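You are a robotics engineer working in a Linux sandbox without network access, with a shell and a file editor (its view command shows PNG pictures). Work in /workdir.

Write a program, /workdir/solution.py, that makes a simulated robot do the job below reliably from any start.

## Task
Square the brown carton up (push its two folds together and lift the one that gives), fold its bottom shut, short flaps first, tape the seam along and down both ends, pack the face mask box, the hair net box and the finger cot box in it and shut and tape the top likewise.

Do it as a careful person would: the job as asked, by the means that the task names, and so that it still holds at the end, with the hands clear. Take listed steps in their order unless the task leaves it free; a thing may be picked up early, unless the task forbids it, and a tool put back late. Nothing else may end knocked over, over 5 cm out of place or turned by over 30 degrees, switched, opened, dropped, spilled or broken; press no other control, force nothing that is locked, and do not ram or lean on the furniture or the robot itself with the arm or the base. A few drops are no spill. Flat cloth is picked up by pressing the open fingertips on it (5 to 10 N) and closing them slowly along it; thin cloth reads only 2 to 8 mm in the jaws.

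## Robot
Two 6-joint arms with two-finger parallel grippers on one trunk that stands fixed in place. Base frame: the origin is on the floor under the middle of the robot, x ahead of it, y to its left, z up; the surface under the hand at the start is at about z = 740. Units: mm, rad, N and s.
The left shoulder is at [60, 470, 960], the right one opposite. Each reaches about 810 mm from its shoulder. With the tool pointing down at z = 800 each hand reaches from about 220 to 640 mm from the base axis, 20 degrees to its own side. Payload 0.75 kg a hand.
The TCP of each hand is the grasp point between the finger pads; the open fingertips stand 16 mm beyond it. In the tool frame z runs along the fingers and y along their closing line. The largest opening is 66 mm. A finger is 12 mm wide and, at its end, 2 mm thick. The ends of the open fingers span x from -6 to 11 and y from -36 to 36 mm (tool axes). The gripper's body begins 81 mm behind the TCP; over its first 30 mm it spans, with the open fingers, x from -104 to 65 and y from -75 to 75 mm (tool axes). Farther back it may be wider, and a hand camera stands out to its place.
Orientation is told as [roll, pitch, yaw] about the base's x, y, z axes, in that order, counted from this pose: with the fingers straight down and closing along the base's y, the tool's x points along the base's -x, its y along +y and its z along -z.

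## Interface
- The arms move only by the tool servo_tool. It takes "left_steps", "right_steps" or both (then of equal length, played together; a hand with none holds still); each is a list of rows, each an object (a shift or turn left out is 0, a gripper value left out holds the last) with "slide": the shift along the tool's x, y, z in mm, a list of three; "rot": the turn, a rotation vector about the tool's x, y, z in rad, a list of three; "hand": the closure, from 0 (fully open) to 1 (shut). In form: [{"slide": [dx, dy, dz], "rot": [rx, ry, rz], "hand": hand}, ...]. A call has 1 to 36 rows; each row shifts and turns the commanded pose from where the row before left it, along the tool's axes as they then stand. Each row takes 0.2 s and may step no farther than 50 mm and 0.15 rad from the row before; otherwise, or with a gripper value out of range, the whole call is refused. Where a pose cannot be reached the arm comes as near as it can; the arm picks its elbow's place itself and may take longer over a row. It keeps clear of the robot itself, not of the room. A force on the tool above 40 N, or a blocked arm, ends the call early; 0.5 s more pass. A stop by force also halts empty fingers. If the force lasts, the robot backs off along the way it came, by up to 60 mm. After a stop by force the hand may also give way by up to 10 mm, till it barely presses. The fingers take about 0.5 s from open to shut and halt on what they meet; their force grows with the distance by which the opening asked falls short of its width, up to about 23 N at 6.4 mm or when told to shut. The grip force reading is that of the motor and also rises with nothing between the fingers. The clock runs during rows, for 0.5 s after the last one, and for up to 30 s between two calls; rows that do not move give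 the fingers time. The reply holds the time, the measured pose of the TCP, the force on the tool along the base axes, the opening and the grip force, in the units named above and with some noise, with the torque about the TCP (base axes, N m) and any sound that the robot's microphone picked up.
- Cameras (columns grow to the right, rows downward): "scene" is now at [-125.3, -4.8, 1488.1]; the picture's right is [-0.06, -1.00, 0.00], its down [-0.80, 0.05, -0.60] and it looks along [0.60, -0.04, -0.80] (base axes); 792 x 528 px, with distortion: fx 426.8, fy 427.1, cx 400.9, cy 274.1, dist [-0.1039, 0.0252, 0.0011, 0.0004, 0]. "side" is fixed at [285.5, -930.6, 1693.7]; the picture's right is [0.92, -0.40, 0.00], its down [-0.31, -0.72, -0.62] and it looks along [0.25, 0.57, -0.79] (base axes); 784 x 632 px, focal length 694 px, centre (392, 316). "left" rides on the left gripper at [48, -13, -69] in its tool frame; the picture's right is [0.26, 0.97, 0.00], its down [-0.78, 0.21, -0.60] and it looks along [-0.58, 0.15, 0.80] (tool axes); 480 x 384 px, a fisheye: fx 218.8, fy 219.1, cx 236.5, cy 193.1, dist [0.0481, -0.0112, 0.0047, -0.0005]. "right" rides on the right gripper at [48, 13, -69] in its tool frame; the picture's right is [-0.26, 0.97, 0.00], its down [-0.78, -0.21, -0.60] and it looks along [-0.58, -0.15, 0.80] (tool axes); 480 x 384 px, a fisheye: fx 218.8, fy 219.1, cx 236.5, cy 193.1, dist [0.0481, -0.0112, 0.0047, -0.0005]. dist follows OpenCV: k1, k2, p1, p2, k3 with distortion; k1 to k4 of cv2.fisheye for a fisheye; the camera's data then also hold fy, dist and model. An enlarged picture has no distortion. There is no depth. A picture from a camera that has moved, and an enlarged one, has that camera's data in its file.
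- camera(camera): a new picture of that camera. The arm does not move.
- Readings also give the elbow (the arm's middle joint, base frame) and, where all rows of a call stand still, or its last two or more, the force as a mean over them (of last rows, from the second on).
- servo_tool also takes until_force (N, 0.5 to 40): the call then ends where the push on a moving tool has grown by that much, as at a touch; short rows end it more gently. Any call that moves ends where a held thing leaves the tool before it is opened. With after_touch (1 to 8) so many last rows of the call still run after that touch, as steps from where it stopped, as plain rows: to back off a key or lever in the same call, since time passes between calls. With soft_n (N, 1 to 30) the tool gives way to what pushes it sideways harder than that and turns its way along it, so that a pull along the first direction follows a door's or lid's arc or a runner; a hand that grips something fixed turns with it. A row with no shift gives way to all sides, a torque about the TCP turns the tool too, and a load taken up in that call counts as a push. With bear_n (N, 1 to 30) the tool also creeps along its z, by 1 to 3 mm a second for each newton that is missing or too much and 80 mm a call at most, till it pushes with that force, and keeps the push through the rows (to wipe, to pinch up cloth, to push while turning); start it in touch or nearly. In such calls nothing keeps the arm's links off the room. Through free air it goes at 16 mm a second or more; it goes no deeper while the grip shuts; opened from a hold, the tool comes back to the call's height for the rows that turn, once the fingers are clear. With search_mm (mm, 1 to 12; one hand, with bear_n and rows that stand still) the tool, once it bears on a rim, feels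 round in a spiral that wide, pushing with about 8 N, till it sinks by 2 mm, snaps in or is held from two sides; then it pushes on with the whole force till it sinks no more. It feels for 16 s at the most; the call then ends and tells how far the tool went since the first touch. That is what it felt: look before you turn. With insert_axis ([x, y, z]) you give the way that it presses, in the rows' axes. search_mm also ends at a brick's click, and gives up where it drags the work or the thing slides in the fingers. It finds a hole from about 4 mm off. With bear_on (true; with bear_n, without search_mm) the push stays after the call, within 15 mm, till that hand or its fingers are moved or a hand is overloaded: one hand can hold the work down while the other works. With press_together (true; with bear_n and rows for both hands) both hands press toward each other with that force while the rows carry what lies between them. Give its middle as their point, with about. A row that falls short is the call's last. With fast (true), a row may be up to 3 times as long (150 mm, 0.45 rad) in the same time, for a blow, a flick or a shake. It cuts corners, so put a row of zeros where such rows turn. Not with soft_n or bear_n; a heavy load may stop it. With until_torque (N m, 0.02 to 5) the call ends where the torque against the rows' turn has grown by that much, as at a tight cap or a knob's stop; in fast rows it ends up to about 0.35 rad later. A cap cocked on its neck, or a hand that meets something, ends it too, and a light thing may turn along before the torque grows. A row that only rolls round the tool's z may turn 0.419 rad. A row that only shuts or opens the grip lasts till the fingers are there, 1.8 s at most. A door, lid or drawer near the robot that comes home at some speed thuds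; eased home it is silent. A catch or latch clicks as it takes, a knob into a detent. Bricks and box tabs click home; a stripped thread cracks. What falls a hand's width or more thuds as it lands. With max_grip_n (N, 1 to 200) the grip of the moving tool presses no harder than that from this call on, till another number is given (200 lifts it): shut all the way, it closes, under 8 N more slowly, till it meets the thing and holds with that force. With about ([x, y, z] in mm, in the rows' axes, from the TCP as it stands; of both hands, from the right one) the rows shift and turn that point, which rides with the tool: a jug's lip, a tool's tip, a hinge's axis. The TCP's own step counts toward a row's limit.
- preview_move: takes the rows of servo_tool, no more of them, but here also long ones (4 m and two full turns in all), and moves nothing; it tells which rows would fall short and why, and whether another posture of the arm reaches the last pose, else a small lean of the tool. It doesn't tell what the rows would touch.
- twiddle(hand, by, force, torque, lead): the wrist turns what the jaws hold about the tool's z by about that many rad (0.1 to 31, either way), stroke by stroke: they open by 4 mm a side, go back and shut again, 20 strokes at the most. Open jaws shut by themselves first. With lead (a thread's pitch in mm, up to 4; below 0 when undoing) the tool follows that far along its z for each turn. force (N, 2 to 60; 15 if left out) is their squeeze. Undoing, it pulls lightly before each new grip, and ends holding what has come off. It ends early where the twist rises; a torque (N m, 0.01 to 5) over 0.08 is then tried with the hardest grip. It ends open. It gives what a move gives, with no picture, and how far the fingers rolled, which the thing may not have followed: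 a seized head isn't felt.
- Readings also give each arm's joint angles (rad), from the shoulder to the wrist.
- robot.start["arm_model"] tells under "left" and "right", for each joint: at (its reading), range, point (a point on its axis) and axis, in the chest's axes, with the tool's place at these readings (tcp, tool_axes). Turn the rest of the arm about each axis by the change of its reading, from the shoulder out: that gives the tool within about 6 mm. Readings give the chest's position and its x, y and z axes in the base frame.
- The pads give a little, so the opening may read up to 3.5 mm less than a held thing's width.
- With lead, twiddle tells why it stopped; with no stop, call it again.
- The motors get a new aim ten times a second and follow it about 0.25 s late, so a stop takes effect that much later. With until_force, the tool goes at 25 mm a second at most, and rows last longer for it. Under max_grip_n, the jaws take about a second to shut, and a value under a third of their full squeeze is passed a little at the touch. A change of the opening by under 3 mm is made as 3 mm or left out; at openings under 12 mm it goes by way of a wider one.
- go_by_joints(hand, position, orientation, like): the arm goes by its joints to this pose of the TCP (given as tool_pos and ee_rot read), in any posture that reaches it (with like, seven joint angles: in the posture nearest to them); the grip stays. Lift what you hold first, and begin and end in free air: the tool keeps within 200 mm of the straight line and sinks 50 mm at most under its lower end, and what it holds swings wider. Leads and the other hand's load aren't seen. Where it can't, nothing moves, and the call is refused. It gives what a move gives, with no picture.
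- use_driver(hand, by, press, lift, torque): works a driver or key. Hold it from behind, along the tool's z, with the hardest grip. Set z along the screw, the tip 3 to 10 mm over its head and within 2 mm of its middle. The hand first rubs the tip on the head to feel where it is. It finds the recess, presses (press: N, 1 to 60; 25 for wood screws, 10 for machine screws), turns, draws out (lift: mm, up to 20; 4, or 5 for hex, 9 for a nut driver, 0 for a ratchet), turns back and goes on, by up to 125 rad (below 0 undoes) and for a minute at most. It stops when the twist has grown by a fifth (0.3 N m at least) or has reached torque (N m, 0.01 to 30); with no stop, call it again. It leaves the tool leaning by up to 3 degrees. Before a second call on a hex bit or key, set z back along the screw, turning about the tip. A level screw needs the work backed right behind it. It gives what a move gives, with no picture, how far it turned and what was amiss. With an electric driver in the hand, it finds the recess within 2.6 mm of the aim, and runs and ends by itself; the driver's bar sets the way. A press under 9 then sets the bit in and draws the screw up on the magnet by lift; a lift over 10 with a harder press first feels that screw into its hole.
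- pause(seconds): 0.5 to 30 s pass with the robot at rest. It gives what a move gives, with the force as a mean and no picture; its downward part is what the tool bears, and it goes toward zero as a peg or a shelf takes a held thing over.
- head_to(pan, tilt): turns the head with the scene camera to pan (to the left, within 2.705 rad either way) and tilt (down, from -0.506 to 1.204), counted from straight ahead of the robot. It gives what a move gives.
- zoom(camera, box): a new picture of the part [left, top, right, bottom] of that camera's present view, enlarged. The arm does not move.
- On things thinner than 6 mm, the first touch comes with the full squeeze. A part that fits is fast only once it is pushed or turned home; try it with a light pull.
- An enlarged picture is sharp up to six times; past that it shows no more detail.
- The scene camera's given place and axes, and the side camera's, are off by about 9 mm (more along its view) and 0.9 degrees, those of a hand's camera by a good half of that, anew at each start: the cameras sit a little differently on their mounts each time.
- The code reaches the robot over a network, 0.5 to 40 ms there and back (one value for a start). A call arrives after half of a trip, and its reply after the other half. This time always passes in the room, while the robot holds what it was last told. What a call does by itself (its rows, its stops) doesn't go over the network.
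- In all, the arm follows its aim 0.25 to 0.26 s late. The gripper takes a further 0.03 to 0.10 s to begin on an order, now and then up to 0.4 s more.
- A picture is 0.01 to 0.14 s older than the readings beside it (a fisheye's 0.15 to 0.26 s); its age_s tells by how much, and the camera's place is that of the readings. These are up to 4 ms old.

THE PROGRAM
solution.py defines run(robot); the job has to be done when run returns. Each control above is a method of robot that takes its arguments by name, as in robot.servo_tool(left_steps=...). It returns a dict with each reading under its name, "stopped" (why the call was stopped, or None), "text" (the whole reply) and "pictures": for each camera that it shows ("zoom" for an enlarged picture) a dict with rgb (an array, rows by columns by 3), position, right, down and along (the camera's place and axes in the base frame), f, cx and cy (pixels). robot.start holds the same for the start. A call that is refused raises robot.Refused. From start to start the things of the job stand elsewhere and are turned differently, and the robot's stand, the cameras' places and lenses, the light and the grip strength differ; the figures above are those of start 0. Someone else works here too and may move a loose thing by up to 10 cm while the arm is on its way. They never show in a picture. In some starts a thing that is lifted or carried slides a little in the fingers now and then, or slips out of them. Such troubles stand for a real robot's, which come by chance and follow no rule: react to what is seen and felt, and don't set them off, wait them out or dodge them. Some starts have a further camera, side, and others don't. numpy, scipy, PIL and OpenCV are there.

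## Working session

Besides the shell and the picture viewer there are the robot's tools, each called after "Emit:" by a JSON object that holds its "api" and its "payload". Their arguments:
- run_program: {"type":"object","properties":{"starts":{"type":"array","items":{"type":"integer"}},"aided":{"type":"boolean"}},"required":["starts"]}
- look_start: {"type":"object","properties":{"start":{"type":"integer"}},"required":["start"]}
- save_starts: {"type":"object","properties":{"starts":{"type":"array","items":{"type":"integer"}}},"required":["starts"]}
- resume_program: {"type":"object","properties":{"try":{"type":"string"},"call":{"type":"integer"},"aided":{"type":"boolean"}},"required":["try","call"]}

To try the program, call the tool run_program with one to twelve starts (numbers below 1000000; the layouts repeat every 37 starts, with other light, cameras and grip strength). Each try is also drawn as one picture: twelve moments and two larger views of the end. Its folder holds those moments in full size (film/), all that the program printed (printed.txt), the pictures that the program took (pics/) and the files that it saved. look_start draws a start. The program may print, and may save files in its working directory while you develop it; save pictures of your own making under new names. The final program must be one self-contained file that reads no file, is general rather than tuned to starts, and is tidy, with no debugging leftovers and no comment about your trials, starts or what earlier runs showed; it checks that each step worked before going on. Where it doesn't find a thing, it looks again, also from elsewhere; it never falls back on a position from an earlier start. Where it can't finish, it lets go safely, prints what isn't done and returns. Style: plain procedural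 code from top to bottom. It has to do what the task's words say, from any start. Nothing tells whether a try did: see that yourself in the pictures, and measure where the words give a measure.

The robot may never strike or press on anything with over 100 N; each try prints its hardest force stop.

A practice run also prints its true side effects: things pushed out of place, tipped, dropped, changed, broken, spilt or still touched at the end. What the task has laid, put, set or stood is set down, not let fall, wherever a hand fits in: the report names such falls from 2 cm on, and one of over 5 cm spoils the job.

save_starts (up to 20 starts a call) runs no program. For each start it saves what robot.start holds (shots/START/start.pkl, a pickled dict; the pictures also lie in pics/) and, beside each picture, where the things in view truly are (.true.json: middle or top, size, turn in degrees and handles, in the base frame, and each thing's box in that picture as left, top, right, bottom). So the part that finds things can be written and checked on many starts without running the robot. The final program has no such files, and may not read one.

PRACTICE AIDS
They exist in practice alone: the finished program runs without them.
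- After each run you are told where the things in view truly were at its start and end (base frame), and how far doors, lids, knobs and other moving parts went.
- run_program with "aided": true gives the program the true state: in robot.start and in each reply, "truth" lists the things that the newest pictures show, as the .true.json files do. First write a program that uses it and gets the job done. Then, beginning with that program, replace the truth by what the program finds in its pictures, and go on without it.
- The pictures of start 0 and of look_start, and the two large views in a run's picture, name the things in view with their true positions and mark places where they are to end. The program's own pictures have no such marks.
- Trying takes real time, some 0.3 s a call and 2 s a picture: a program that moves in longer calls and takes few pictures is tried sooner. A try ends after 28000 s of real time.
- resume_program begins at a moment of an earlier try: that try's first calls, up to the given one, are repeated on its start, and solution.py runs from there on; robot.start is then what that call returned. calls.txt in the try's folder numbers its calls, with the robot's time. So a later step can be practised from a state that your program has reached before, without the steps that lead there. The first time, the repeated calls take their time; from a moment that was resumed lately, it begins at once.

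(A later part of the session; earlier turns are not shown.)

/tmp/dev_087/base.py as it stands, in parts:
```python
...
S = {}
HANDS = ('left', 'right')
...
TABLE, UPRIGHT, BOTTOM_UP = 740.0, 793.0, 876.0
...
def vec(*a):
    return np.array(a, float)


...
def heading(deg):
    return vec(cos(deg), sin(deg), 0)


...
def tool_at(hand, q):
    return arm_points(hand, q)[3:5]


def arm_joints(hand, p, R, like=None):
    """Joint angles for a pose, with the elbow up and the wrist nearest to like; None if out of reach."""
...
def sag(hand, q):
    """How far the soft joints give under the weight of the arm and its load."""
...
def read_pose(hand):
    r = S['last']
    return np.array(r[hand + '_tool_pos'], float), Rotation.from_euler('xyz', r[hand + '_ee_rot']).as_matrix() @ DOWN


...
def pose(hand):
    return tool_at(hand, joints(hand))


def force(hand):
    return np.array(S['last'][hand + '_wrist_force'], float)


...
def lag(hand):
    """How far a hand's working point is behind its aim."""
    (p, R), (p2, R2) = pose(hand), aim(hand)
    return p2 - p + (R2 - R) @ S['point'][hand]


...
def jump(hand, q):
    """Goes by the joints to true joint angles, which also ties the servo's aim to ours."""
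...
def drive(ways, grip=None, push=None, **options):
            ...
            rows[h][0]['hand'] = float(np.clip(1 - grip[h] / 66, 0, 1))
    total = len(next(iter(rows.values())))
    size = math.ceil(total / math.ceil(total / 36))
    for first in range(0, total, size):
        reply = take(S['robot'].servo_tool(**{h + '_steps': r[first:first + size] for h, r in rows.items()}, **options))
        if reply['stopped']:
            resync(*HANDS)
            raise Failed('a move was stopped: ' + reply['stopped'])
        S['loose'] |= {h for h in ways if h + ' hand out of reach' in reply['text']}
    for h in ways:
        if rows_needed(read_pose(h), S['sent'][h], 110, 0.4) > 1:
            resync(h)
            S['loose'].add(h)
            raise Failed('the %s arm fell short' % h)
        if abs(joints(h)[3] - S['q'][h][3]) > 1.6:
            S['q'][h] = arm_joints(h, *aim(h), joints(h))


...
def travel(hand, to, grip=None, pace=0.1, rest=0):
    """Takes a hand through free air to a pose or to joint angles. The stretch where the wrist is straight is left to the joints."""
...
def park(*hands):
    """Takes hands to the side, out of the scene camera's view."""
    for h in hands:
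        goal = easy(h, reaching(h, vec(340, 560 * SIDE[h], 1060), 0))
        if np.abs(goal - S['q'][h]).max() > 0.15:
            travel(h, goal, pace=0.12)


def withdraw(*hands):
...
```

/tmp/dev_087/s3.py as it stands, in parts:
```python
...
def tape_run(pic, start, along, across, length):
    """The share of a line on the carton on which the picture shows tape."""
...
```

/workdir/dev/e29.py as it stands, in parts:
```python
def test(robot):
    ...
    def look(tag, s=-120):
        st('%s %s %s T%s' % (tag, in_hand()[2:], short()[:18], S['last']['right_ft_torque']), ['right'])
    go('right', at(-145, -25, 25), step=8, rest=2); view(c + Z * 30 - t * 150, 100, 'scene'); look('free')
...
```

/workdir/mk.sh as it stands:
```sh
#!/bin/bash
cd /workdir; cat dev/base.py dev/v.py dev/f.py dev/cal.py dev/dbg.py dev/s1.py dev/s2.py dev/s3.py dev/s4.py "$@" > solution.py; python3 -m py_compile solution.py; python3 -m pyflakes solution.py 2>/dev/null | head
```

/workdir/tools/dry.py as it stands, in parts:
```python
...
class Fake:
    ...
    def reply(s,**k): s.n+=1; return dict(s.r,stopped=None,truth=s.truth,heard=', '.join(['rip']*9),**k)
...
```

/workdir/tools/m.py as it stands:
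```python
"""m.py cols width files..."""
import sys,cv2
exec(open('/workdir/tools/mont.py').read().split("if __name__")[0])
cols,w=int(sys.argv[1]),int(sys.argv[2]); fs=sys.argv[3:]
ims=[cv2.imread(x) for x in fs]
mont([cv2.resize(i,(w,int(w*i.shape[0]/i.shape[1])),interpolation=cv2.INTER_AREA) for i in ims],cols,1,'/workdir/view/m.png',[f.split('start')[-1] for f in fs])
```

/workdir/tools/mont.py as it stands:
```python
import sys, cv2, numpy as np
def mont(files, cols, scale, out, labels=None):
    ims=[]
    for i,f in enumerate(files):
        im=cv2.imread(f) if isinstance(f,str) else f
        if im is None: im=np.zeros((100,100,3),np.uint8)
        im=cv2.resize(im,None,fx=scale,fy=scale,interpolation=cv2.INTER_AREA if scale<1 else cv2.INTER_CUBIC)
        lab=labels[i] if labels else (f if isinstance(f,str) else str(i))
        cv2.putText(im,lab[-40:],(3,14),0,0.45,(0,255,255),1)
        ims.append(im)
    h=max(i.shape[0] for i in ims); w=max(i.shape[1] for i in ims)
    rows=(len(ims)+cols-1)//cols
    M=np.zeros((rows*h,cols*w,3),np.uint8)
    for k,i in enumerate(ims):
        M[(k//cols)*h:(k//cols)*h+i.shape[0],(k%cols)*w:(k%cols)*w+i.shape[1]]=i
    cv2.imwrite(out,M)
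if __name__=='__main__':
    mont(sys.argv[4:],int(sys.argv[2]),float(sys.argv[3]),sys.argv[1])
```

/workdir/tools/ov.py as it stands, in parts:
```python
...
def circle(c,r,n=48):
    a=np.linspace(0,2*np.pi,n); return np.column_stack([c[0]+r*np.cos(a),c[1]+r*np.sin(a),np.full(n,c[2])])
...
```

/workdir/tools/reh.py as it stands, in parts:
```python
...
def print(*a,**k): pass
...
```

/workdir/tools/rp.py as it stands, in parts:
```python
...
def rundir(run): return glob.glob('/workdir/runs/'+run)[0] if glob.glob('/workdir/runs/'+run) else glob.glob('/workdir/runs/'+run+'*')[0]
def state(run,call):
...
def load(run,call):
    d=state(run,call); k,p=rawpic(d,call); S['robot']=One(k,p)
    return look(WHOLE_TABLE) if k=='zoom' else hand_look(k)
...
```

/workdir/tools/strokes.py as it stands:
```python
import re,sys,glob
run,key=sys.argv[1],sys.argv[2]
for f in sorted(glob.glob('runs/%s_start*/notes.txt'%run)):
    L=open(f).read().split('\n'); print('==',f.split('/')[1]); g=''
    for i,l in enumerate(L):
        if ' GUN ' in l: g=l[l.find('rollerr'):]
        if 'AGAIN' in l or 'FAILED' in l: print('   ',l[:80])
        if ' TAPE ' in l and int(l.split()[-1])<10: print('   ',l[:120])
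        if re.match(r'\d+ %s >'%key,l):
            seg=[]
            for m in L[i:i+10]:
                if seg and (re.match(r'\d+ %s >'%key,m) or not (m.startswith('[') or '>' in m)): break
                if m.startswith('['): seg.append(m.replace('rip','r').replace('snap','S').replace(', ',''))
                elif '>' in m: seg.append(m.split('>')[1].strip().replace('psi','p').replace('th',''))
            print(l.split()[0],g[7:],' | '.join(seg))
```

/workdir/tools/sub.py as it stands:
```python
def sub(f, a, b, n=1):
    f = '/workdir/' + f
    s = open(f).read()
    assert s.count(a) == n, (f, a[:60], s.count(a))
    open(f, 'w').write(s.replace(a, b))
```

```bash
cd /workdir; sed -n '405,455p' runs/087_start15/notes.txt | sed 's/ c\[.*| \([lr]\) p/ \1 p/; s/rip/r/g; s/snap/S/g' | cut -c1-130 | awk '{printf "%s%s", ($0 ~ /^\[/ ? " " : "\n"), $0}' | head -50; python3 tools/strokes.py 087 '-104 37' | grep -v TAPE | awk '/==/{printf "\n%s ", $2; next} {printf "%s ;; ", $0}' | sed 's/ c -\?[0-9]* -\?[0-9]*//g' | grep -v start15 | cut -c1-260
```

```text
1064 -104 37 > -114 2 43 th-43 psi1 c -1 -3
1065 -104 11 > -112 -6 16 th-43 psi1 c -1 -3 [S]
1068 118 11 > 111 -6 17 th-44 psi1 c -1 -3
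1074 -104 37 > -114 -9 41 th-44 psi0 c -1 -3 [r]
1075 -104 11 > -111 -12 16 th-43 psi-0 c -1 -3 [S]
1078 118 11 > 111 -15 16 th-43 psi1 c -1 -3
1084 -104 37 > -115 10 42 th-43 psi0 c -1 -3 [r]
1085 -104 11 > -112 4 16 th-43 psi0 c -1 -3 [r, r] [S, r]
1088 118 11 > 114 3 16 th-43 psi0 c -1 -3 [S]
1094 -104 37 > -115 -2 39 th-43 psi0 c -1 -3 [r]
1095 -104 11 > -112 -2 16 th-43 psi1 c -1 -3 [r, r] [S, r, r, r]
1098 118 11 > 112 -4 16 th-43 psi1 c -1 -3
1105 backing l p[311 -71 825] e[1 2 1] r0.1 F[-1 5 3] w64
1106 GUN [-136 -25 -4 -43 0 0] bad0.18 true th-43 psi0 sp[-132 -24 -1] rollerr[4 -1 1]
1109 159 -6 > 164 6 -6 th-43 psi-0 c -1 -3 [r]
1110 133 -6 > 133 0 9 th-43 psi1 c -3 0
1112 133 -42 > 134 -2 6 th-44 psi7 c -3 0 [r]
1115 159 -6 > 172 8 -21 th-39 psi-5 c -3 0 [r]
1116 133 -6 > 137 3 -16 th-39 psi-5 c -3 0 [r] [S, r]
1118 133 -42 > 138 5 -61 th-39 psi-5 c -4 0 [S]
1121 PLAN ground [485 -468 32] cost0.06 [1 1 1 1 1]
1123 GUN [-136 -27 -6 -45 0 0] bad0.20 true th-45 psi-1 sp[-132 -31 -3] rollerr[4 0 2]
1125 nose r p[548 -461 1000] e[3 2 9] r1.1 F[0 0 -1] w22
1127 laid r p[385 -562 781] e[1 0 11] r0.8 F[-8 1 9] w22
1128 slid r p[363 -533 781] e[1 0 9] r0.9 F[0 -1 4] w22
1133 SEEN tape gun [477 -467 18] bad0.24 d0.5
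1138 SEEN carton [365 -196 -70 92 90 90 90 90] bad0.07 d0.3 c[362 -196 792] yaw-70 sh88 B-/90/-/- T-/90/-/89
1139 TAPE 31 29 25 26 19 22 15 12 15 11 16 9 12 12 10 11 16 15 19 21 min 9
1143 TAPE 29 32 31 28 31 31 30 19 11 33 min 11
1145 TAPE 76 78 75 77 76 74 73 73 69 67 min 67
1145 MARK 11
087_start13 321 [3 -1 3] -109 -2 38 -45 p1 | [r] | -109 -2 15 -45 p1 | [rrrr] | [rrrr] | 115 -1 15 -45 p1 ;; 683 [4 -1 1] -110 -3 39 -45 p1 | -109 -3 15 -45 p0 | [rrrr] | [rrr] | 114 2 14 -45 p1 ;; 
087_start14 335 [6 7 5] -107 0 37 -43 p-0 | [r] | -110 1 15 -43 p-0 | [rrrr] | [rrrr] | 114 -2 15 -43 p-0 ;; 662 [8 6 5] -106 6 40 -43 p-0 | [r] | -108 6 15 -43 p0 | [rrrr] | [rrr] | 114 0 15 -44 p-1 ;; 
087_start16 318 [3 4 -6] -110 -4 31 -47 p1 | [r] | -107 0 15 -47 p-0 | [rrrr] | [rrrrr] | 113 3 14 -47 p1 ;; 645 [5 13 -9] -111 -3 35 -47 p1 | [r] | -112 0 15 -48 p0 | [rrrr] | [rrrr] | 113 3 15 -48 p1 ;; 
087_start2 325 [3 -2 2] -110 -3 35 -44 p1 | [r] | -109 -1 15 -44 p-0 | [rrr] | [rrr] | 114 0 14 -45 p0 ;; 663 [3 -2 3] -108 2 40 -47 p0 | -109 1 15 -47 p-0 | [rrrrr] | [rrr] | 114 1 15 -47 p0 ;; 
087_start37 320 [8 -3 2] -113 -4 41 -46 p1 | [r] | -109 -3 15 -46 p0 | [rrrrr] | [rrrr] | 112 -6 15 -47 p1 ;; 657 [5 -3 1] -112 2 40 -40 p1 | -111 -3 15 -41 p0 | [rrrr] | [rrr] | 111 -3 14 -41 p1 ;; 
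087_start38 348 [6 5 -9] -101 -2 37 -46 p0 | [r] | -104 -2 15 -46 p0 | [rrr] | [rrrr] | 115 0 14 -46 p0 ;; 686 [5 5 -8] -106 3 39 -42 p0 | [r] | -105 2 15 -43 p-0 | [rrr] | [rrrr] | 115 1 15 -43 p0 ;; 
087_start4 315 [0 -3 3] -109 -5 36 -45 p1 | [r] | -106 -2 14 -46 p0 | [rrr] | [rrr] | 117 -2 14 -46 p0 ;; 653 [0 -1 3] -110 -5 36 -49 p1 | [r] | -110 -2 15 -49 p1 | [rrrr] | [rrrr] | 113 -2 15 -48 p1 ;; 
087_start48 326 [7 6 -3] -106 0 36 -45 p1 | [r] | -105 0 15 -46 p-0 | [rrr] | [rrr] | 115 -1 15 -46 p0 ;; 665 [6 3 -1] -108 -5 36 -47 p1 | [r] | -105 -3 15 -49 p-0 | [rrr] | [rrr] | 114 -6 15 -49 p0 ;; 
087_start6 315 [2 -2 -3] -107 -2 37 -45 p0 | [r] | -105 2 15 -45 p-0 | [rrrr] | [rrr] | 116 2 15 -45 p-0 ;; 662 [2 -3 -2] -107 0 39 -45 p1 | -109 -3 15 -45 p1 | [rrrrr] | [rrrr] | 112 6 14 -45 p1 ;; 
087_start7 333 [2 -2 -3] -108 -5 35 -46 p1 | [r] | -108 -4 15 -47 p0 | [rrrrr] | [rrr] | 113 -1 15 -47 p1 ;; 667 [2 -2 1] -109 -4 37 -46 p1 | [r] | -110 0 15 -47 p1 | [rrrr] | [rrr] | 113 6 14 -46 p1 ;; 
087_start9 312 [4 -2 2] -113 -3 31 -45 p1 | [r] | -112 -2 15 -45 p1 | [rrrr] | [rrr] | 112 -3 14 -46 p1 ;; 664 [3 -3 4] -110 1 39 -41 p1 | -112 1 15 -41 p1 | [rrrrr] | [rrr] | 113 2 15 -41 p1 ;; 
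```

```bash
cd /workdir; cat > /tmp/a.py <<'E'
import pickle,glob,sys
for d,a,b in (('087_start15',615,830),('087_start13',640,735)):
    L=pickle.load(open('/workdir/runs/'+d+'/log.pkl','rb')); last=None; print(d)
    for l in L:
        n=pickle.loads(l[2])['n']
        if a<=n<=b and l[0].get('truth'):
            T={t['name'].replace('brown carton ',''):t for t in l[0]['truth']}
            s=' '.join('%s%.1f'%(k[0].upper(),T[k+' top flap']['now']) for k in ('left','right','front','back') if k+' top flap' in T)
            if s!=last and s: print(' ',n,s,end=';')
            last=s
    print()
E
python3 /tmp/a.py; grep -h 'straddle\| down c' runs/087_start{15,13,14,2}/notes.txt | cut -c1-150; ls runs/087_start15/ov_*tape*; python3 tools/m.py 3 520 runs/087_start15/ov_1139_tape.jpg runs/087_start15/ov_1143_tape.jpg runs/087_start15/ov_1145_tape.jpg runs/087_start15/ov_661_gun.jpg runs/087_start15/ov_751_carton.jpg runs/087_start15/ov_1006_carton.jpg
```

```text
087_start15
  615 L89.8 R89.8 F90.0 B0.2;  616 L89.8 R89.8 F90.1 B0.2;  620 L89.8 R89.8 F90.1 B13.4;  621 L89.9 R89.9 F90.1 B29.7;  622 L89.9 R89.9 F90.2 B52.8;  623 L89.9 R89.9 F90.2 B75.3;  624 L90.0 R90.0 F90.2 B89.7;  625 L90.0 R90.0 F90.3 B90.3;  669 L90.0 R90.0 F90.3 B90.2;  681 L90.0 R90.0 F90.2 B90.2;  694 L89.9 R89.9 F90.2 B90.2;  695 L89.9 R89.9 F90.2 B90.1;  720 L89.9 R89.9 F90.2 B90.0;  742 L89.9 R89.9 F90.1 B89.9;  772 L89.8 R89.9 F90.1 B89.9;  775 L89.8 R89.8 F90.1 B89.9;  785 L89.8 R89.8 F90.1 B89.8;  814 L89.8 R89.8 F90.1 B89.7;
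087_start13
  640 L90.0 R90.0 F90.3 B90.3;  675 L90.0 R90.0 F90.3 B90.2;  701 L90.0 R90.0 F90.2 B90.2;  704 L89.9 R89.9 F90.2 B90.2;  719 R89.9 B90.2;  723 L89.9 R89.9 F90.2 B90.2;  732 R89.9 B90.2;
258 down c[365 -196 876] yaw-63 sh88 B90/90/-1/90 T0/-0/2/-0 | r p[396 -178 949] e[-1 1 4] r0.7 F[4 3 24] w40
271 straddle c[365 -196 876] yaw-62 sh88 B90/90/90/90 T0/-0/2/-0 | l p[332 -112 945] e[1 0 3] r0.5 F[2 -5 18] w60
613 down c[360 -198 792] yaw-67 sh88 B90/90/90/90 T90/90/90/0 | r p[398 -183 865] e[-1 -1 3] r0.2 F[3 2 11] w40
625 straddle c[360 -198 792] yaw-68 sh88 B90/90/90/90 T90/90/90/90 | l p[338 -114 861] e[2 1 3] r0.3 F[1 -3 18] w60
258 down c[367 -190 876] yaw-62 sh88 B90/90/-2/90 T0/-0/-0/1 | r p[396 -178 947] e[1 0 2] r0.1 F[1 1 20] w40
271 straddle c[367 -190 876] yaw-62 sh88 B90/90/90/90 T0/-0/-0/1 | l p[331 -113 944] e[1 1 3] r0.3 F[2 -3 18] w60
608 down c[375 -188 792] yaw-65 sh88 B90/90/90/90 T90/90/90/-0 | r p[408 -175 863] e[1 1 1] r0.2 F[2 3 20] w39
621 straddle c[375 -188 792] yaw-65 sh88 B90/90/90/90 T90/90/90/90 | l p[346 -106 859] e[0 2 1] r0.2 F[0 2 17] w60
275 down c[358 -204 876] yaw-63 sh88 B90/90/-1/90 T0/-0/2/1 | r p[394 -181 947] e[0 0 2] r0.1 F[2 1 21] w39
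288 straddle c[358 -204 876] yaw-63 sh88 B90/90/90/90 T0/-0/2/1 | l p[330 -114 944] e[1 1 3] r0.4 F[2 -3 18] w60
607 down c[362 -203 792] yaw-68 sh88 B90/90/90/90 T90/90/90/0 | r p[400 -182 863] e[1 0 1] r0.1 F[4 1 18] w40
620 straddle c[362 -203 792] yaw-68 sh88 B90/90/90/90 T90/90/90/90 | l p[340 -112 861] e[0 1 2] r0.4 F[1 0 18] w60
264 down c[367 -200 876] yaw-62 sh88 B90/90/-2/90 T0/-0/1/0 | r p[397 -180 946] e[1 1 1] r0.5 F[2 2 22] w39
277 straddle c[367 -199 876] yaw-62 sh88 B90/90/90/90 T0/-0/0/1 | l p[334 -116 944] e[3 0 3] r0.7 F[1 -1 17] w60
599 down c[361 -197 792] yaw-66 sh88 B90/90/90/90 T90/90/90/-1 | r p[397 -185 862] e[1 1 0] r0.4 F[2 2 19] w40
612 straddle c[361 -197 792] yaw-66 sh88 B90/90/90/90 T90/90/90/90 | l p[337 -114 860] e[1 2 2] r0.4 F[2 -2 17] w60
runs/087_start15/ov_048_tape.jpg
runs/087_start15/ov_1004_tape.jpg
runs/087_start15/ov_1008_tape.jpg
runs/087_start15/ov_1010_tape.jpg
runs/087_start15/ov_1026_tape.jpg
runs/087_start15/ov_1028_tape.jpg
runs/087_start15/ov_1133_tape.jpg
runs/087_start15/ov_1139_tape.jpg
runs/087_start15/ov_1143_tape.jpg
runs/087_start15/ov_1145_tape.jpg
runs/087_start15/ov_130_tape.jpg
runs/087_start15/ov_278_tape.jpg
runs/087_start15/ov_280_tape.jpg
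runs/087_start15/ov_290_tape.jpg
runs/087_start15/ov_292_tape.jpg
runs/087_start15/ov_360_tape.jpg
runs/087_start15/ov_366_tape.jpg
runs/087_start15/ov_370_tape.jpg
runs/087_start15/ov_372_tape.jpg
runs/087_start15/ov_632_tape.jpg
runs/087_start15/ov_634_tape.jpg
runs/087_start15/ov_749_tape.jpg
runs/087_start15/ov_753_tape.jpg
runs/087_start15/ov_755_tape.jpg
runs/087_start15/ov_771_tape.jpg
runs/087_start15/ov_773_tape.jpg
runs/087_start15/ov_878_tape.jpg
runs/087_start15/ov_882_tape.jpg
runs/087_start15/ov_884_tape.jpg
runs/087_start15/ov_900_tape.jpg
runs/087_start15/ov_902_tape.jpg
```

View /workdir/view/m.png

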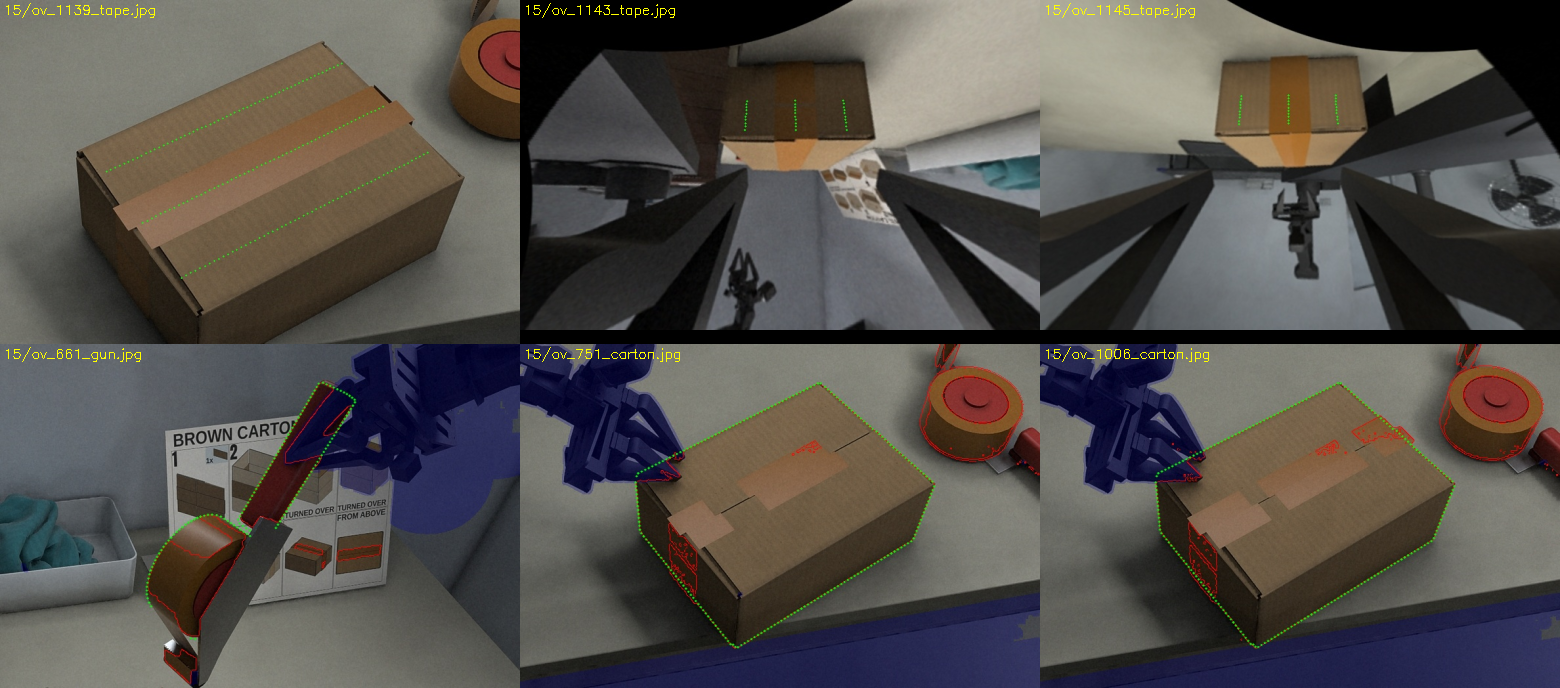

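```bash
cd /workdir; cat > /tmp/a.py <<'E'
exec(open('/workdir/tools/rp.py').read())
import re
def rows(run,a,b):
    for n in range(a,b+1):
        state(run,n); r=S['last']
        p,R=pose('right'); pt=p+R@S['point']['right']; q=S['sent']['right']; rp=read_pose('right')
        cmd=q[0]+q[1]@S['point']['right']-(rp[0]+rp[1]@S['point']['right'])
        print(' ',n,'pt',pt.round(0),'lag',lag('right').round(0),'cmd',cmd.round(0),'F',force('right').round(0),'T',np.round(r['right_ft_torque'],2),r.get('heard','').replace('rip','r').replace('snap','S'))
for run,a,b in (('087_start15',681,685),('087_start15',711,715),('087_start15',1094,1098),('087_start15',322,326),('087_start13',683,687),('087_start9',664,668)):
    print(run); rows(run,a,b)
E
python3 /tmp/a.py; grep -n ' -104 37 >' runs/087_start15/notes.txt | head -1
```

```text
087_start15
  681 pt [ 328. -102.  887.] lag [-5. -0. -4.] cmd [11.  8.  7.] F [ 3.  4. -1.] T [-0.29  0.04 -0.01] 
  682 pt [ 317. -103.  861.] lag [ 5.  1. -4.] cmd [10.  5. -2.] F [ 1. -0. -2.] T [-0.14 -0.05  0.08] 
  683 pt [ 356. -209.  858.] lag [ 52. -98.  -2.] cmd [ 57. -94.   4.] F [ 4.  4. -0.] T [-0.25  0.04 -0.06] S
  684 pt [ 397. -308.  858.] lag [10.  2. -1.] cmd [13.  2.  3.] F [-0.  1. -5.] T [-0.18 -0.12 -0.04] 
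  685 pt [ 398. -311.  858.] lag [11.  2. -1.] cmd [14.  3.  2.] F [-1.  1. -5.] T [-0.18 -0.13 -0.06] 
087_start15
  711 pt [ 326. -102.  885.] lag [-3.  0. -3.] cmd [13.  6.  2.] F [-0.  0. -4.] T [-0.14 -0.12  0.06] 
  712 pt [ 318. -104.  860.] lag [ 5.  2. -3.] cmd [ 8.  3. -8.] F [-0.  1.  3.] T [-0.32  0.17 -0.06] r
  713 pt [ 356. -210.  858.] lag [ 52. -97.  -1.] cmd [ 54. -94.   0.] F [3. 4. 0.] T [-0.19  0.04 -0.07] S
  714 pt [ 396. -309.  858.] lag [11.  2. -2.] cmd [12.  1. -0.] F [-1.  1. -4.] T [-0.15 -0.16 -0.08] 
  715 pt [ 398. -312.  858.] lag [11.  3. -2.] cmd [12.  3. -1.] F [-1.  1. -4.] T [-0.15 -0.13 -0.1 ] 
087_start15
  1094 pt [321. -99. 884.] lag [ 2. -4. -2.] cmd [10.  7.  0.] F [ 1.  2. -1.] T [-0.29  0.04  0.03] 
  1095 pt [ 322. -102.  861.] lag [ 1. -0. -4.] cmd [ 4. -1. -9.] F [2. 4. 5.] T [-0.12 -0.07  0.  ] r
  1096 pt [ 358. -210.  860.] lag [ 50. -98.  -3.] cmd [ 53. -95.  -1.] F [3. 4. 2.] T [-0.16  0.03 -0.05] r, r
  1097 pt [ 402. -307.  860.] lag [ 6. -1. -3.] cmd [ 7. -1. -2.] F [1. 2. 0.] T [-0.12 -0.04 -0.1 ] S, r, r, r
  1098 pt [ 404. -311.  860.] lag [ 5.  1. -3.] cmd [ 7.  0. -2.] F [2. 2. 0.] T [-0.13 -0.08 -0.06] 
087_start15
  322 pt [ 315. -101.  929.] lag [-6. 14.  2.] cmd [ 24. -11.  18.] F [-4. -2. -8.] T [ 1.11  0.36 -0.01] r
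  323 pt [ 315. -102.  931.] lag [-6. 14.  3.] cmd [ 23. -11.  18.] F [-4. -2. -9.] T [ 1.19  0.41 -0.06] 
  324 pt [298. -67. 934.] lag [-1.  3.  0.] cmd [ 4. 11. 15.] F [-2. -7. -9.] T [-0.01  0.02  0.13] 
  325 pt [294. -64. 957.] lag [ 3. -1.  6.] cmd [ 9.  4. 22.] F [ 1.  8. -0.] T [-0.12 -0.01 -0.11] 
  326 pt [ 317. -106.  962.] lag [1. 0. 4.] cmd [ 6.  7. 20.] F [1. 7. 1.] T [-0.26  0.03 -0.09] 
087_start13
  683 pt [333. -93. 882.] lag [ 1. -0.  1.] cmd [ 2. 14. 24.] F [ 3.  3. -4.] T [-0.09 -0.04  0.06] 
  684 pt [335. -92. 858.] lag [-0. -2. -1.] cmd [-0.  4.  6.] F [-0.  2.  4.] T [-0.15 -0.07  0.05] 
  685 pt [ 385. -196.  858.] lag [  42. -100.   -1.] cmd [ 48. -98.   4.] F [2. 3. 3.] T [ 0.13 -0.1  -0.03] r, r, r, r
  686 pt [ 429. -294.  858.] lag [-3. -2. -1.] cmd [3. 0. 4.] F [-3. -0.  1.] T [ 0.04 -0.08 -0.03] r, r, r
  687 pt [ 430. -294.  858.] lag [-3. -2. -2.] cmd [ 3. -0.  4.] F [-4. -0.  1.] T [ 0.05  0.   -0.09] 
087_start9
  664 pt [ 323. -104.  882.] lag [-0.  1.  1.] cmd [ 7.  8. 20.] F [ 1.  6. -1.] T [-0.25  0.09 -0.06] 
  665 pt [ 323. -103.  858.] lag [-0. -0. -1.] cmd [2. 3. 4.] F [0. 1. 2.] T [-0.07  0.12  0.12] 
  666 pt [ 368. -203.  858.] lag [  40. -105.   -1.] cmd [  37. -103.    2.] F [1. 4. 5.] T [ 0.04  0.14 -0.07] r, r, r, r, r
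  667 pt [ 406. -304.  857.] lag [ 1. -4. -0.] cmd [ 4. -2.  4.] F [-1.  2.  2.] T [ 0.06 -0.07 -0.08] r, r, r
  668 pt [ 408. -307.  857.] lag [ 1. -5.  0.] cmd [ 5. -3.  4.] F [-3. -0.  1.] T [ 0.07  0.   -0.06] 
110:327 -104 37 > -112 -5 36 th-45 psi1 c -2 -4
```

```bash
cd /workdir; grep 'REACH\|STOP' runs/087_start15/notes.txt; grep -c REACH runs/08[45]_*/notes.txt | tr '\n' ' '; cat > /tmp/b.py <<'E'
exec(open('/tmp/a.py').read().split('for run,a,b')[0])
rows('087_start15',646,680)
print(); rows('087_start13',658,682)
E
python3 /tmp/b.py | sed 's/  */ /g; s/\. / /g; s/\.\]/]/g; s/T \[[^]]*\]//'
```

```text
REACH 394 left (row 3: the arm would meet the robot's body; short by 5.0 mm and 0.0 r
REACH 395 left (row 2: the arm would meet the robot's body; short by 3.0 mm and 0.0 r
runs/084_start0/notes.txt:3 runs/084_start1/notes.txt:3 runs/084_start10/notes.txt:1 runs/084_start11/notes.txt:6 runs/084_start12/notes.txt:0 runs/084_start17/notes.txt:0 runs/084_start19/notes.txt:0 runs/084_start20/notes.txt:0 runs/084_start21/notes.txt:1 runs/084_start3/notes.txt:0 runs/084_start35/notes.txt:0 runs/084_start5/notes.txt:0 runs/085_start10/notes.txt:0 runs/085_start12/notes.txt:0 runs/085_start19/notes.txt:0 runs/085_start20/notes.txt:0 runs/085_start21/notes.txt:0 runs/085_start26/notes.txt:3 runs/085_start31/notes.txt:0 runs/085_start35/notes.txt:0 runs/085_start5/notes.txt:0 runs/085_start8/notes.txt:1  646 pt [ 702 -548 894] lag [ 0 -5 -10] cmd [10 -7 11] F [-5 2 -4]  
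 647 pt [ 549 -608 794] lag [ 0 -5 -5] cmd [10 -9 13] F [ 7 -3 -5]  
 648 pt [ 550 -608 795] lag [-1 -5 -6] cmd [ 8 -9 12] F [ 6 -2 -4]  
 649 pt [ 550 -608 795] lag [-1 -5 -6] cmd [ 8 -9 12] F [ 6 -2 -4]  
 650 pt [ 438 -382 920] lag [ 1 -1 -5] cmd [10 1 12] F [-0 -0 -8]  
 651 pt [ 346 -169 906] lag [ 3 3 -5] cmd [9 9 9] F [ 6 0 -3]  
 652 pt [ 346 -169 906] lag [ 3 3 -5] cmd [9 9 9] F [ 6 0 -3]  
 653 pt [ 344 -163 884] lag [ 4 3 -9] cmd [9 8 1] F [ 1 -0 -2]  
 654 pt [ 346 -162 878] lag [ 2 1 -2] cmd [ 9 5 -0] F [ 0 1 -1]  
 655 pt [ 346 -162 876] lag [ 2 1 -0] cmd [11 6 0] F [ 1 0 -1]  
 656 pt [ 345 -160 859] lag [ 3 -0 -10] cmd [ 6 -2 -11] F [ 1 -1 2]  r
 657 pt [ 387 -272 857] lag [ 8 -4 -7] cmd [15 -8 -5] F [-4 3 -3]  r, r, r
 658 pt [ 389 -278 857] lag [ 9 -4 -7] cmd [15 -8 -5] F [-4 3 -2]  
 659 pt [ 391 -280 882] lag [ 7 -3 -7] cmd [16 -1 9] F [ 0 1 -8]  
 660 pt [ 382 -254 981] lag [ 4 1 -6] cmd [12 6 12] F [ 1 -2 -6]  S
 661 pt [ 382 -254 981] lag [ 4 1 -6] cmd [12 6 12] F [ 1 -2 -6]  S
 662 pt [ 386 -252 982] lag [ 3 1 -6] cmd [12 6 12] F [ 1 -1 -7]  
 663 pt [ 387 -252 983] lag [ 3 1 -7] cmd [11 6 11] F [ 2 -1 -6]  
 664 pt [ 387 -252 983] lag [ 3 1 -7] cmd [11 6 11] F [ 1 -1 -6]  
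 665 pt [ 387 -252 983] lag [ 3 1 -7] cmd [11 6 11] F [ 0 -1 -6]  
 666 pt [ 387 -252 984] lag [ 3 1 -7] cmd [11 6 10] F [ 1 -1 -5]  
 667 pt [ 387 -252 984] lag [ 3 1 -7] cmd [10 6 10] F [ 1 -0 -6]  
 668 pt [290 -45 824] lag [ 10 -1 -12] cmd [15 7 1] F [ 1 1 -2]  
 669 pt [294 -58 819] lag [11 -1 -6] cmd [19 8 11] F [ 2 8 -3]  
 670 pt [305 -60 817] lag [-0 1 -4] cmd [18 8 12] F [ 1 8 -2]  
 671 pt [305 -59 813] lag [-0 -1 -1] cmd [17 6 11] F [ 2 9 -3]  
 672 pt [311 -95 816] lag [ 3 12 -3] cmd [ 30 -14 10] F [-2 10 -4]  r
 673 pt [ 317 -102 857] lag [-2 19 -8] cmd [26 -7 11] F [-2 3 -6]  r
 674 pt [ 317 -102 857] lag [-2 18 -8] cmd [26 -6 10] F [-1 4 -6]  
 675 pt [300 -61 861] lag [ 5 2 -12] cmd [11 11 3] F [-1 -8 -7]  
 676 pt [297 -56 888] lag [ 8 -4 -8] cmd [15 4 10] F [ 2 9 -2]  
 677 pt [ 315 -102 890] lag [ 7 0 -7] cmd [14 7 8] F [ 2 7 -2]  
 678 pt [ 321 -103 889] lag [ 1 1 -6] cmd [15 6 8] F [ 2 6 -1]  
 679 pt [ 323 -101 886] lag [-1 -1 -4] cmd [15 7 9] F [ 2 6 -1]  
 680 pt [ 327 -102 887] lag [-4 0 -4] cmd [14 7 8] F [ 3 5 -2]  

 658 pt [ 366 -157 872] lag [-4 6 3] cmd [ 1 11 14] F [ 0 -0 -2]  
 659 pt [ 363 -152 874] lag [-1 0 1] cmd [ 1 10 15] F [ 2 0 -2]  
 660 pt [ 366 -150 854] lag [-4 -2 -5] cmd [-3 -3 -5] F [ 1 -0 6]  r
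 661 pt [ 413 -263 851] lag [ 1 -2 -1] cmd [ 7 -6 1] F [-4 3 1]  r, r, r, r
 662 pt [ 413 -265 851] lag [ 1 -2 -1] cmd [ 8 -5 1] F [-4 2 1]  r
 663 pt [ 414 -271 870] lag [-0 4 5] cmd [ 9 6 22] F [ 1 0 -8]  
 664 pt [ 408 -249 968] lag [-5 6 7] cmd [ 3 11 25] F [-0 -1 -7]  S
 665 pt [ 408 -249 968] lag [-5 6 7] cmd [ 3 11 25] F [-0 -1 -7]  S
 666 pt [ 413 -247 968] lag [-6 6 7] cmd [ 3 11 25] F [ 1 -1 -6]  
 667 pt [ 413 -247 969] lag [-6 5 5] cmd [ 2 11 24] F [ 2 -1 -6]  
 668 pt [ 413 -247 969] lag [-6 5 5] cmd [ 2 11 24] F [ 2 -1 -6]  
 669 pt [ 413 -247 969] lag [-6 5 5] cmd [ 2 11 23] F [ 3 -0 -5]  
 670 pt [ 414 -247 970] lag [-7 5 5] cmd [ 2 11 23] F [ 2 -1 -6]  
 671 pt [ 414 -247 971] lag [-7 6 4] cmd [ 2 11 23] F [ 1 -1 -6]  
 672 pt [311 -41 813] lag [-2 3 -1] cmd [ 4 11 12] F [ 1 1 -2]  
 673 pt [315 -55 805] lag [1 4 8] cmd [ 8 12 26] F [ 1 9 -4]  
 674 pt [318 -54 812] lag [-3 2 1] cmd [ 4 14 27] F [ 1 5 -4]  
 675 pt [317 -55 813] lag [-1 3 -0] cmd [ 4 18 27] F [ 1 6 -4]  
 676 pt [331 -88 806] lag [-5 13 7] cmd [ 26 -15 23] F [-1 12 -4]  r
 677 pt [335 -95 839] lag [-9 19 10] cmd [23 -6 30] F [-3 5 -8]  r, r
 678 pt [335 -96 852] lag [-9 20 6] cmd [21 -4 26] F [-2 4 -5]  r
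 679 pt [318 -58 859] lag [-3 7 0] cmd [ 3 16 17] F [-2 -8 -7]  
 680 pt [316 -55 873] lag [-1 3 6] cmd [ 5 10 25] F [ 1 7 -2]  
 681 pt [337 -97 878] lag [-2 4 4] cmd [ 5 13 22] F [ 3 6 -1]  
 682 pt [338 -98 881] lag [-4 5 2] cmd [ 1 15 23] F [ 4 5 -1]  
```

```bash
cd /workdir; cat > /tmp/a.py <<'E'
exec(open('/workdir/tools/rp.py').read())
np.set_printoptions(precision=1)
for d in sorted(glob.glob('/workdir/runs/087_*')):
    run=d.split('/')[-1]; L=pickle.load(open(d+'/log.pkl','rb')); kinds=[l.split()[-1] for l in open(d+'/calls.txt')]
    D={'left':[],'right':[],'gun':[]}; prev={}
    for i,l in enumerate(L[:-1]):
        if 'left_tool_pos' not in l[0]: continue
        s=pickle.loads(L[i][2]); S.clear(); S.update(s); S['last']=l[0]
        for h in HANDS:
            qr=np.delete(l[0][h+'_joint angles'],2); moved_=h in prev and np.abs(qr-prev[h]).max()>.15; prev[h]=qr
            if not moved_ or np.any(S['push'][h]): continue
            qs=arm_joints(h,*S['sent'][h],qr)
            if qs is None or np.abs(qs-qr).max()>.12 or abs(qr[4])<.3: continue
            D['gun' if S['load'][h][0] else h].append(np.r_[qr-qs,sag(h,S['q'][h]),S['lead'][h]]*1000)
    out=run[4:]
    for k,v in D.items():
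        v=np.array(v); out+=' | %s %d'%(k[0],len(v))
        for j in (1,2,4):
            A=np.column_stack([v[:,6+j],-v[:,12+j]]); w=np.ones(len(v))
            for _ in range(5):
                x=np.linalg.lstsq(A*w[:,None],v[:,j]*w,rcond=None)[0]; r=v[:,j]-A@x; w=1/np.sqrt(1+(r/3)**2)
            out+=' %.2f/%.1f(%.0f)'%(x[0],x[1],np.median(abs(r))*1.5)
    print(out)
print(np.abs(v[:,6:12]).mean(0))
E
python3 /tmp/a.py
```

```text
start13 | l 75 1.02/2.1(4) 1.18/1.5(5) 0.71/2.1(4) | r 89 1.46/2.2(5) -0.05/1.4(7) 1.10/0.7(10) | g 24 1.66/2.5(7) 0.11/1.6(10) 1.18/1.7(7)
start14 | l 79 1.08/2.0(4) 1.06/1.5(4) 0.86/3.1(4) | r 86 1.08/1.7(5) 0.82/1.9(7) 1.23/1.7(4) | g 24 1.04/2.3(2) 0.78/1.7(4) 0.81/4.0(3)
start15 | l 75 1.06/2.0(4) 1.06/1.6(5) 1.12/2.3(6) | r 109 0.61/2.6(12) -0.24/1.4(17) 1.41/1.0(45) | g 64 1.14/2.3(8) -1.06/1.0(11) 4.51/3.7(18)
start16 | l 76 1.14/2.1(3) 1.10/1.6(5) 0.56/2.7(5) | r 86 0.96/1.6(4) 1.52/1.7(7) 0.41/3.1(6) | g 23 1.08/1.8(4) 1.51/2.0(8) 0.56/1.0(3)
start2 | l 74 1.01/2.0(5) 1.11/1.3(6) 1.03/1.2(6) | r 88 1.11/1.9(5) 1.08/1.4(6) -0.89/1.4(8) | g 24 1.49/1.6(7) 1.17/1.9(9) 0.23/0.9(5)
start37 | l 74 1.07/2.1(4) 1.07/1.7(5) 0.82/1.7(6) | r 88 0.62/1.7(6) 2.32/2.5(9) 0.12/2.6(12) | g 23 0.82/1.8(7) 2.29/1.9(10) 0.45/2.2(5)
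start38 | l 80 1.05/2.2(4) 1.26/1.5(9) 0.75/1.7(5) | r 95 1.13/1.7(6) 1.47/1.7(5) 0.41/3.0(7) | g 23 1.22/1.8(6) 1.50/1.9(9) 0.36/2.7(5)
start4 | l 73 1.13/2.1(4) 0.81/1.4(5) 0.83/1.6(6) | r 85 0.99/1.6(5) 1.28/1.5(7) 0.42/2.7(6) | g 22 1.08/2.5(8) 1.06/1.5(5) 0.35/2.8(5)
start48 | l 72 1.03/2.2(3) 1.11/1.7(4) 0.94/2.4(3) | r 94 0.95/1.8(6) 1.23/2.0(13) 1.15/1.5(8) | g 23 1.15/1.7(6) 1.37/2.0(8) 0.38/2.5(3)
start6 | l 72 1.07/2.2(3) 1.01/1.7(4) 0.84/2.5(3) | r 90 1.54/1.9(5) 0.20/1.1(9) 1.20/1.2(6) | g 23 1.74/2.3(5) 0.59/2.3(2) 0.93/3.4(9)
start7 | l 73 0.98/2.3(4) 1.30/1.8(5) 0.76/2.5(4) | r 92 1.12/1.9(6) 1.29/1.6(5) 0.40/3.1(6) | g 24 1.47/2.2(6) 1.18/1.8(6) 0.31/3.4(8)
start9 | l 73 1.11/1.9(5) 0.90/1.6(5) 1.04/1.0(3) | r 86 0.83/1.9(7) 1.27/1.9(9) 0.52/1.0(5) | g 24 1.39/1.8(4) 0.81/1.5(6) 1.06/2.5(5)
[ 0.  15.5 15.2  9.7  7.4  0.9]
```

```bash
cd /workdir; cat > /tmp/a.py <<'E'
exec(open('/workdir/tools/rp.py').read())
im=np.full((4*230,1500,3),255,np.uint8)
for row,run in enumerate(('087_start15','087_start13','087_start37','087_start14')):
    d=rundir(run); L=pickle.load(open(d+'/log.pkl','rb')); kinds=[l.split()[-1] for l in open(d+'/calls.txt')]; prev=None; y0=row*230+115
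    cv2.line(im,(0,y0),(1500,y0),(200,200,200)); cv2.putText(im,run,(5,y0-95),0,.5,(0,0,0))
    for k in (-20,20): cv2.line(im,(0,y0+k*4),(1500,y0+k*4),(230,230,230))
    for i,l in enumerate(L[:745]):
        if 'left_tool_pos' not in l[0]: continue
        s=pickle.loads(L[i][2]); S.clear(); S.update(s); S['last']=l[0]; h='right'; x=s['n']*2
        if s['n']%100==0: cv2.putText(im,str(s['n']),(x,y0+110),0,.4,(0,0,0))
        qr=np.delete(l[0][h+'_joint angles'],2); mv=prev is not None and np.abs(qr-prev).max()>.05; prev=qr
        if kinds[i].endswith('joints') and mv: cv2.line(im,(x,y0-100),(x,y0+100),(0,200,255)); continue
        if S['load'][h][0]: cv2.line(im,(x,y0+98),(x+2,y0+98),(0,0,0),3)
        if not mv or np.any(S['push'][h]) or np.linalg.norm(S['sent'][h][0]-read_pose(h)[0])>45: continue
        qs=arm_joints(h,*S['sent'][h],qr)
        if qs is None: continue
        p,R=tool_at(h,qs+sag(h,S['q'][h])-1.8*S['lead'][h]); p2,R2=tool_at(h,qr); e=p2-p
        for v,c in zip(e,((0,0,255),(0,160,0),(255,0,0))): cv2.circle(im,(x,int(y0-np.clip(v,-27,27)*4)),2,c,-1)
cv2.imwrite('/workdir/view/m.png',im)
E
python3 /tmp/a.py; head -3 runs/087_start15/calls.txt
```

```text
1 0.8 s go_by_joints
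2 3.9 s servo_tool
3 4.7 s go_by_joints
```

View /workdir/view/m.png

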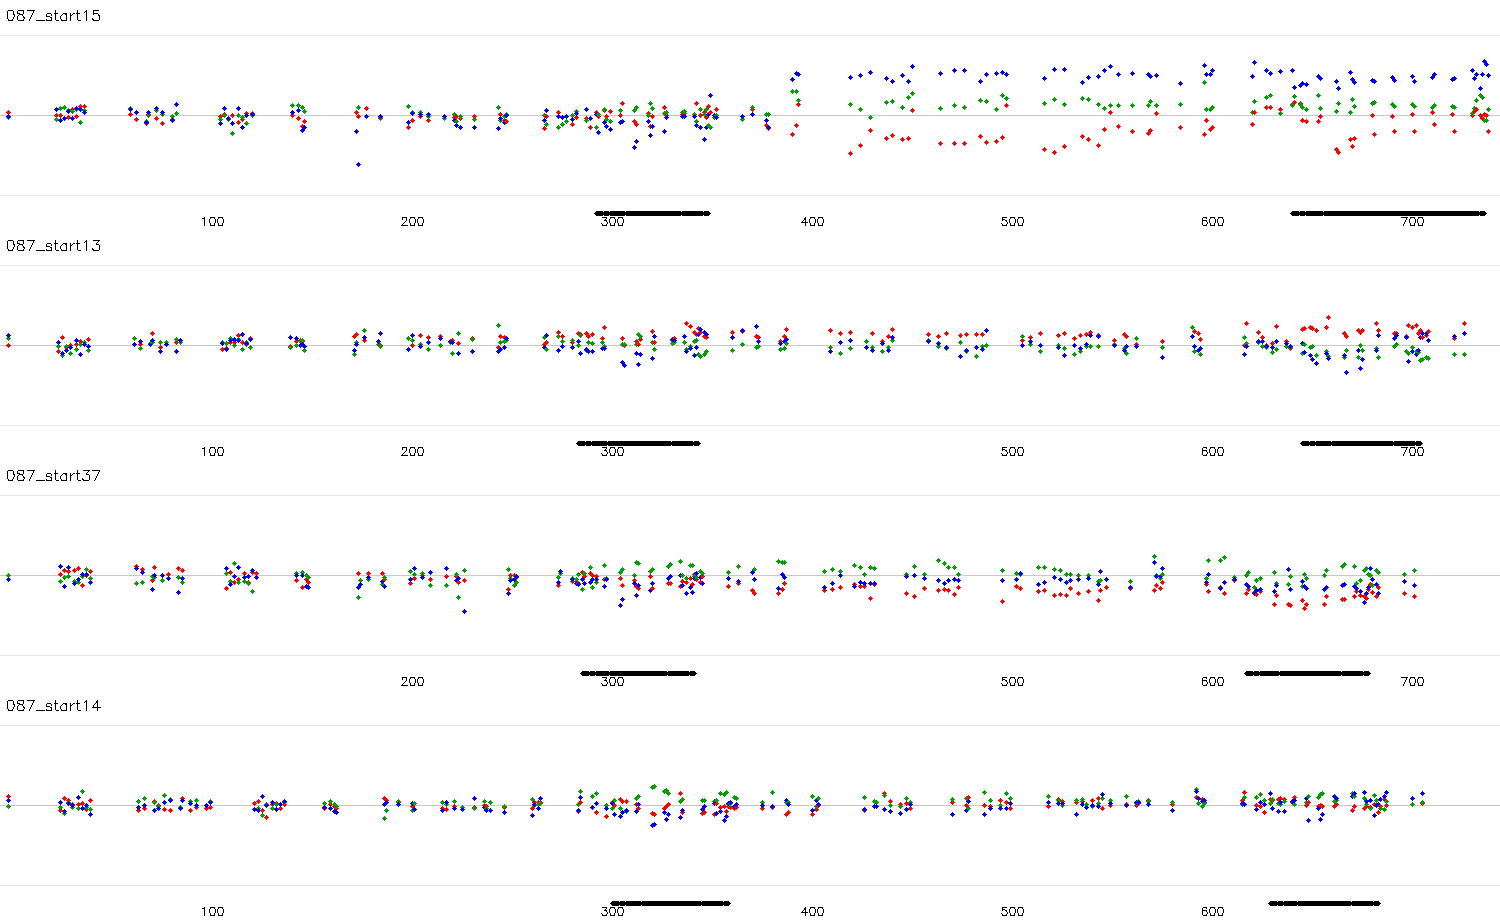

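```bash
cd /workdir; cat > /tmp/p.py <<'E'
exec(open('/workdir/tools/sub.py').read())
sub('dev/base.py', """        S['loose'] |= {h for h in ways if h + ' hand out of reach' in reply['text']}
""", """        if 'out of reach' in reply['text']:
            S['loose'] |= set(ways)
""")
sub('dev/base.py', """            travel(h, goal, pace=0.12)
""", """            travel(h, goal, pace=0.12)
            jump(h, goal)
""")
E
python3 /tmp/p.py; cat > /tmp/a.py <<'E'
exec(open('/workdir/tools/rp.py').read())
def tape_note(pic,P,u): print('  ',*(u*100).astype(int))
for run,n in (('087_start15',630),('087_start15',751),('087_start15',1006),('087_start14',701),('087_start16',684),('087_start2',703)):
    pic=load(run,n); state(run,n+1); x=S['place']['carton']; e=heading(x[2]); a=np.cross(Z,e); top=vec(*x[:2],UPRIGHT+53)
    print(run,n); tape_run(pic,top-e*120,e,a,236)
for d in sorted(glob.glob('/workdir/runs/087_*'))[::2]:
    L=open(d+'/notes.txt').read().split('\n'); k=[i for i,l in enumerate(L) if 'MARK 4' in l][0]; n=int(L[k+1].split()[0]); run=d.split('/')[-1]
    pic=load(run,n); state(run,n+1); x=S['place']['carton']; e=heading(x[2]); a=np.cross(Z,e); top=vec(*x[:2],BOTTOM_UP+53); tape_run(pic,top-e*120,e,a,236)
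E
python3 /tmp/a.py
```

```text
087_start15 630
   47 147 144 92 107 53 65 79 96 35 9 5 8 6 5 6 7 6 8 8 5 5 2 3 3 8 5 8 5 6 5 5 3 8 1 6 5 5 4 6 7 6 6 2 4 4 4 5 5 3 3 1 8 1 6 2 8 1
087_start15 751
   83 33 39 38 40 36 35 21 7 1 6 3 7 4 4 5 8 6 4 9 14 15 16 12 15 10 12 11 12 11 13 9 13 13 13 13 13 13 17 16 14 15 16 13 8 3 7 1 4 1 3 1 6 4 9 2 8 3
087_start15 1006
   84 34 39 35 39 36 41 38 31 34 26 25 21 18 7 6 9 7 4 3 16 17 19 15 14 16 16 10 13 11 14 10 13 10 14 10 12 12 13 13 13 16 17 12 10 3 7 1 4 19 18 20 20 19 24 26 24 23
087_start14 701
   22 23 22 19 18 19 18 16 12 16 7 15 9 12 7 9 7 9 8 10 9 10 11 11 10 13 14 13 13 14 14 14 13 18 16 18 17 18 17 19 18 18 19 20 20 19 21 20 21 24 23 25 25 26 24 25 29 29
087_start16 684
   25 24 24 24 20 21 18 19 14 16 10 15 10 13 8 11 10 11 11 11 11 12 13 12 14 14 15 17 15 16 15 16 15 17 16 17 18 19 19 19 19 20 21 23 22 25 24 28 25 30 29 32 30 33 32 34 34 31
087_start2 703
   21 24 22 21 19 19 16 16 13 14 10 12 9 13 10 13 8 11 8 12 11 11 11 11 11 12 13 14 14 15 16 17 17 19 18 20 20 19 21 20 21 21 21 23 23 23 23 23 25 29 26 28 28 31 32 33 32 36
   28 66 83 101 100 118 30 95 97 8 2 0 0 3 1 3 2 1 2 3 1 1 4 1 4 3 3 3 5 4 2 2 2 4 5 2 3 3 3 1 3 0 4 2 3 1 1 0 1 1 1 1 0 2 2 5 2 10
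   84 99 144 161 46 15 42 87 56 4 1 0 0 1 2 2 2 3 1 1 0 2 2 2 5 3 3 2 3 2 5 3 5 3 4 1 7 3 4 1 2 2 0 1 3 0 2 2 1 2 2 3 0 2 1 4 2 2
   75 69 76 136 118 116 130 62 112 107 0 0 1 2 0 1 1 1 2 1 1 1 1 2 4 2 5 2 6 3 3 1 0 1 5 1 3 1 4 2 3 3 4 0 4 0 0 1 0 2 2 0 1 0 3 4 1 3
   78 63 52 97 125 110 20 168 92 97 1 1 0 1 0 1 0 3 1 1 0 3 1 4 1 2 2 0 3 2 5 6 3 4 3 3 1 3 1 4 2 3 1 3 1 2 3 4 3 5 2 5 4 4 4 3 3 1
   136 78 109 145 92 37 28 68 102 85 2 0 0 2 1 2 0 2 1 2 1 3 1 1 3 4 2 3 1 1 0 4 1 6 3 3 3 3 4 5 1 2 3 1 3 2 2 3 3 2 1 0 2 1 5 0 2 4
   68 109 58 69 98 109 80 18 63 83 111 1 0 1 1 2 2 3 3 2 0 2 2 3 4 4 4 0 2 1 0 3 4 3 5 2 2 1 3 1 1 3 1 7 3 6 5 4 6 4 4 2 6 2 5 1 2 6
```

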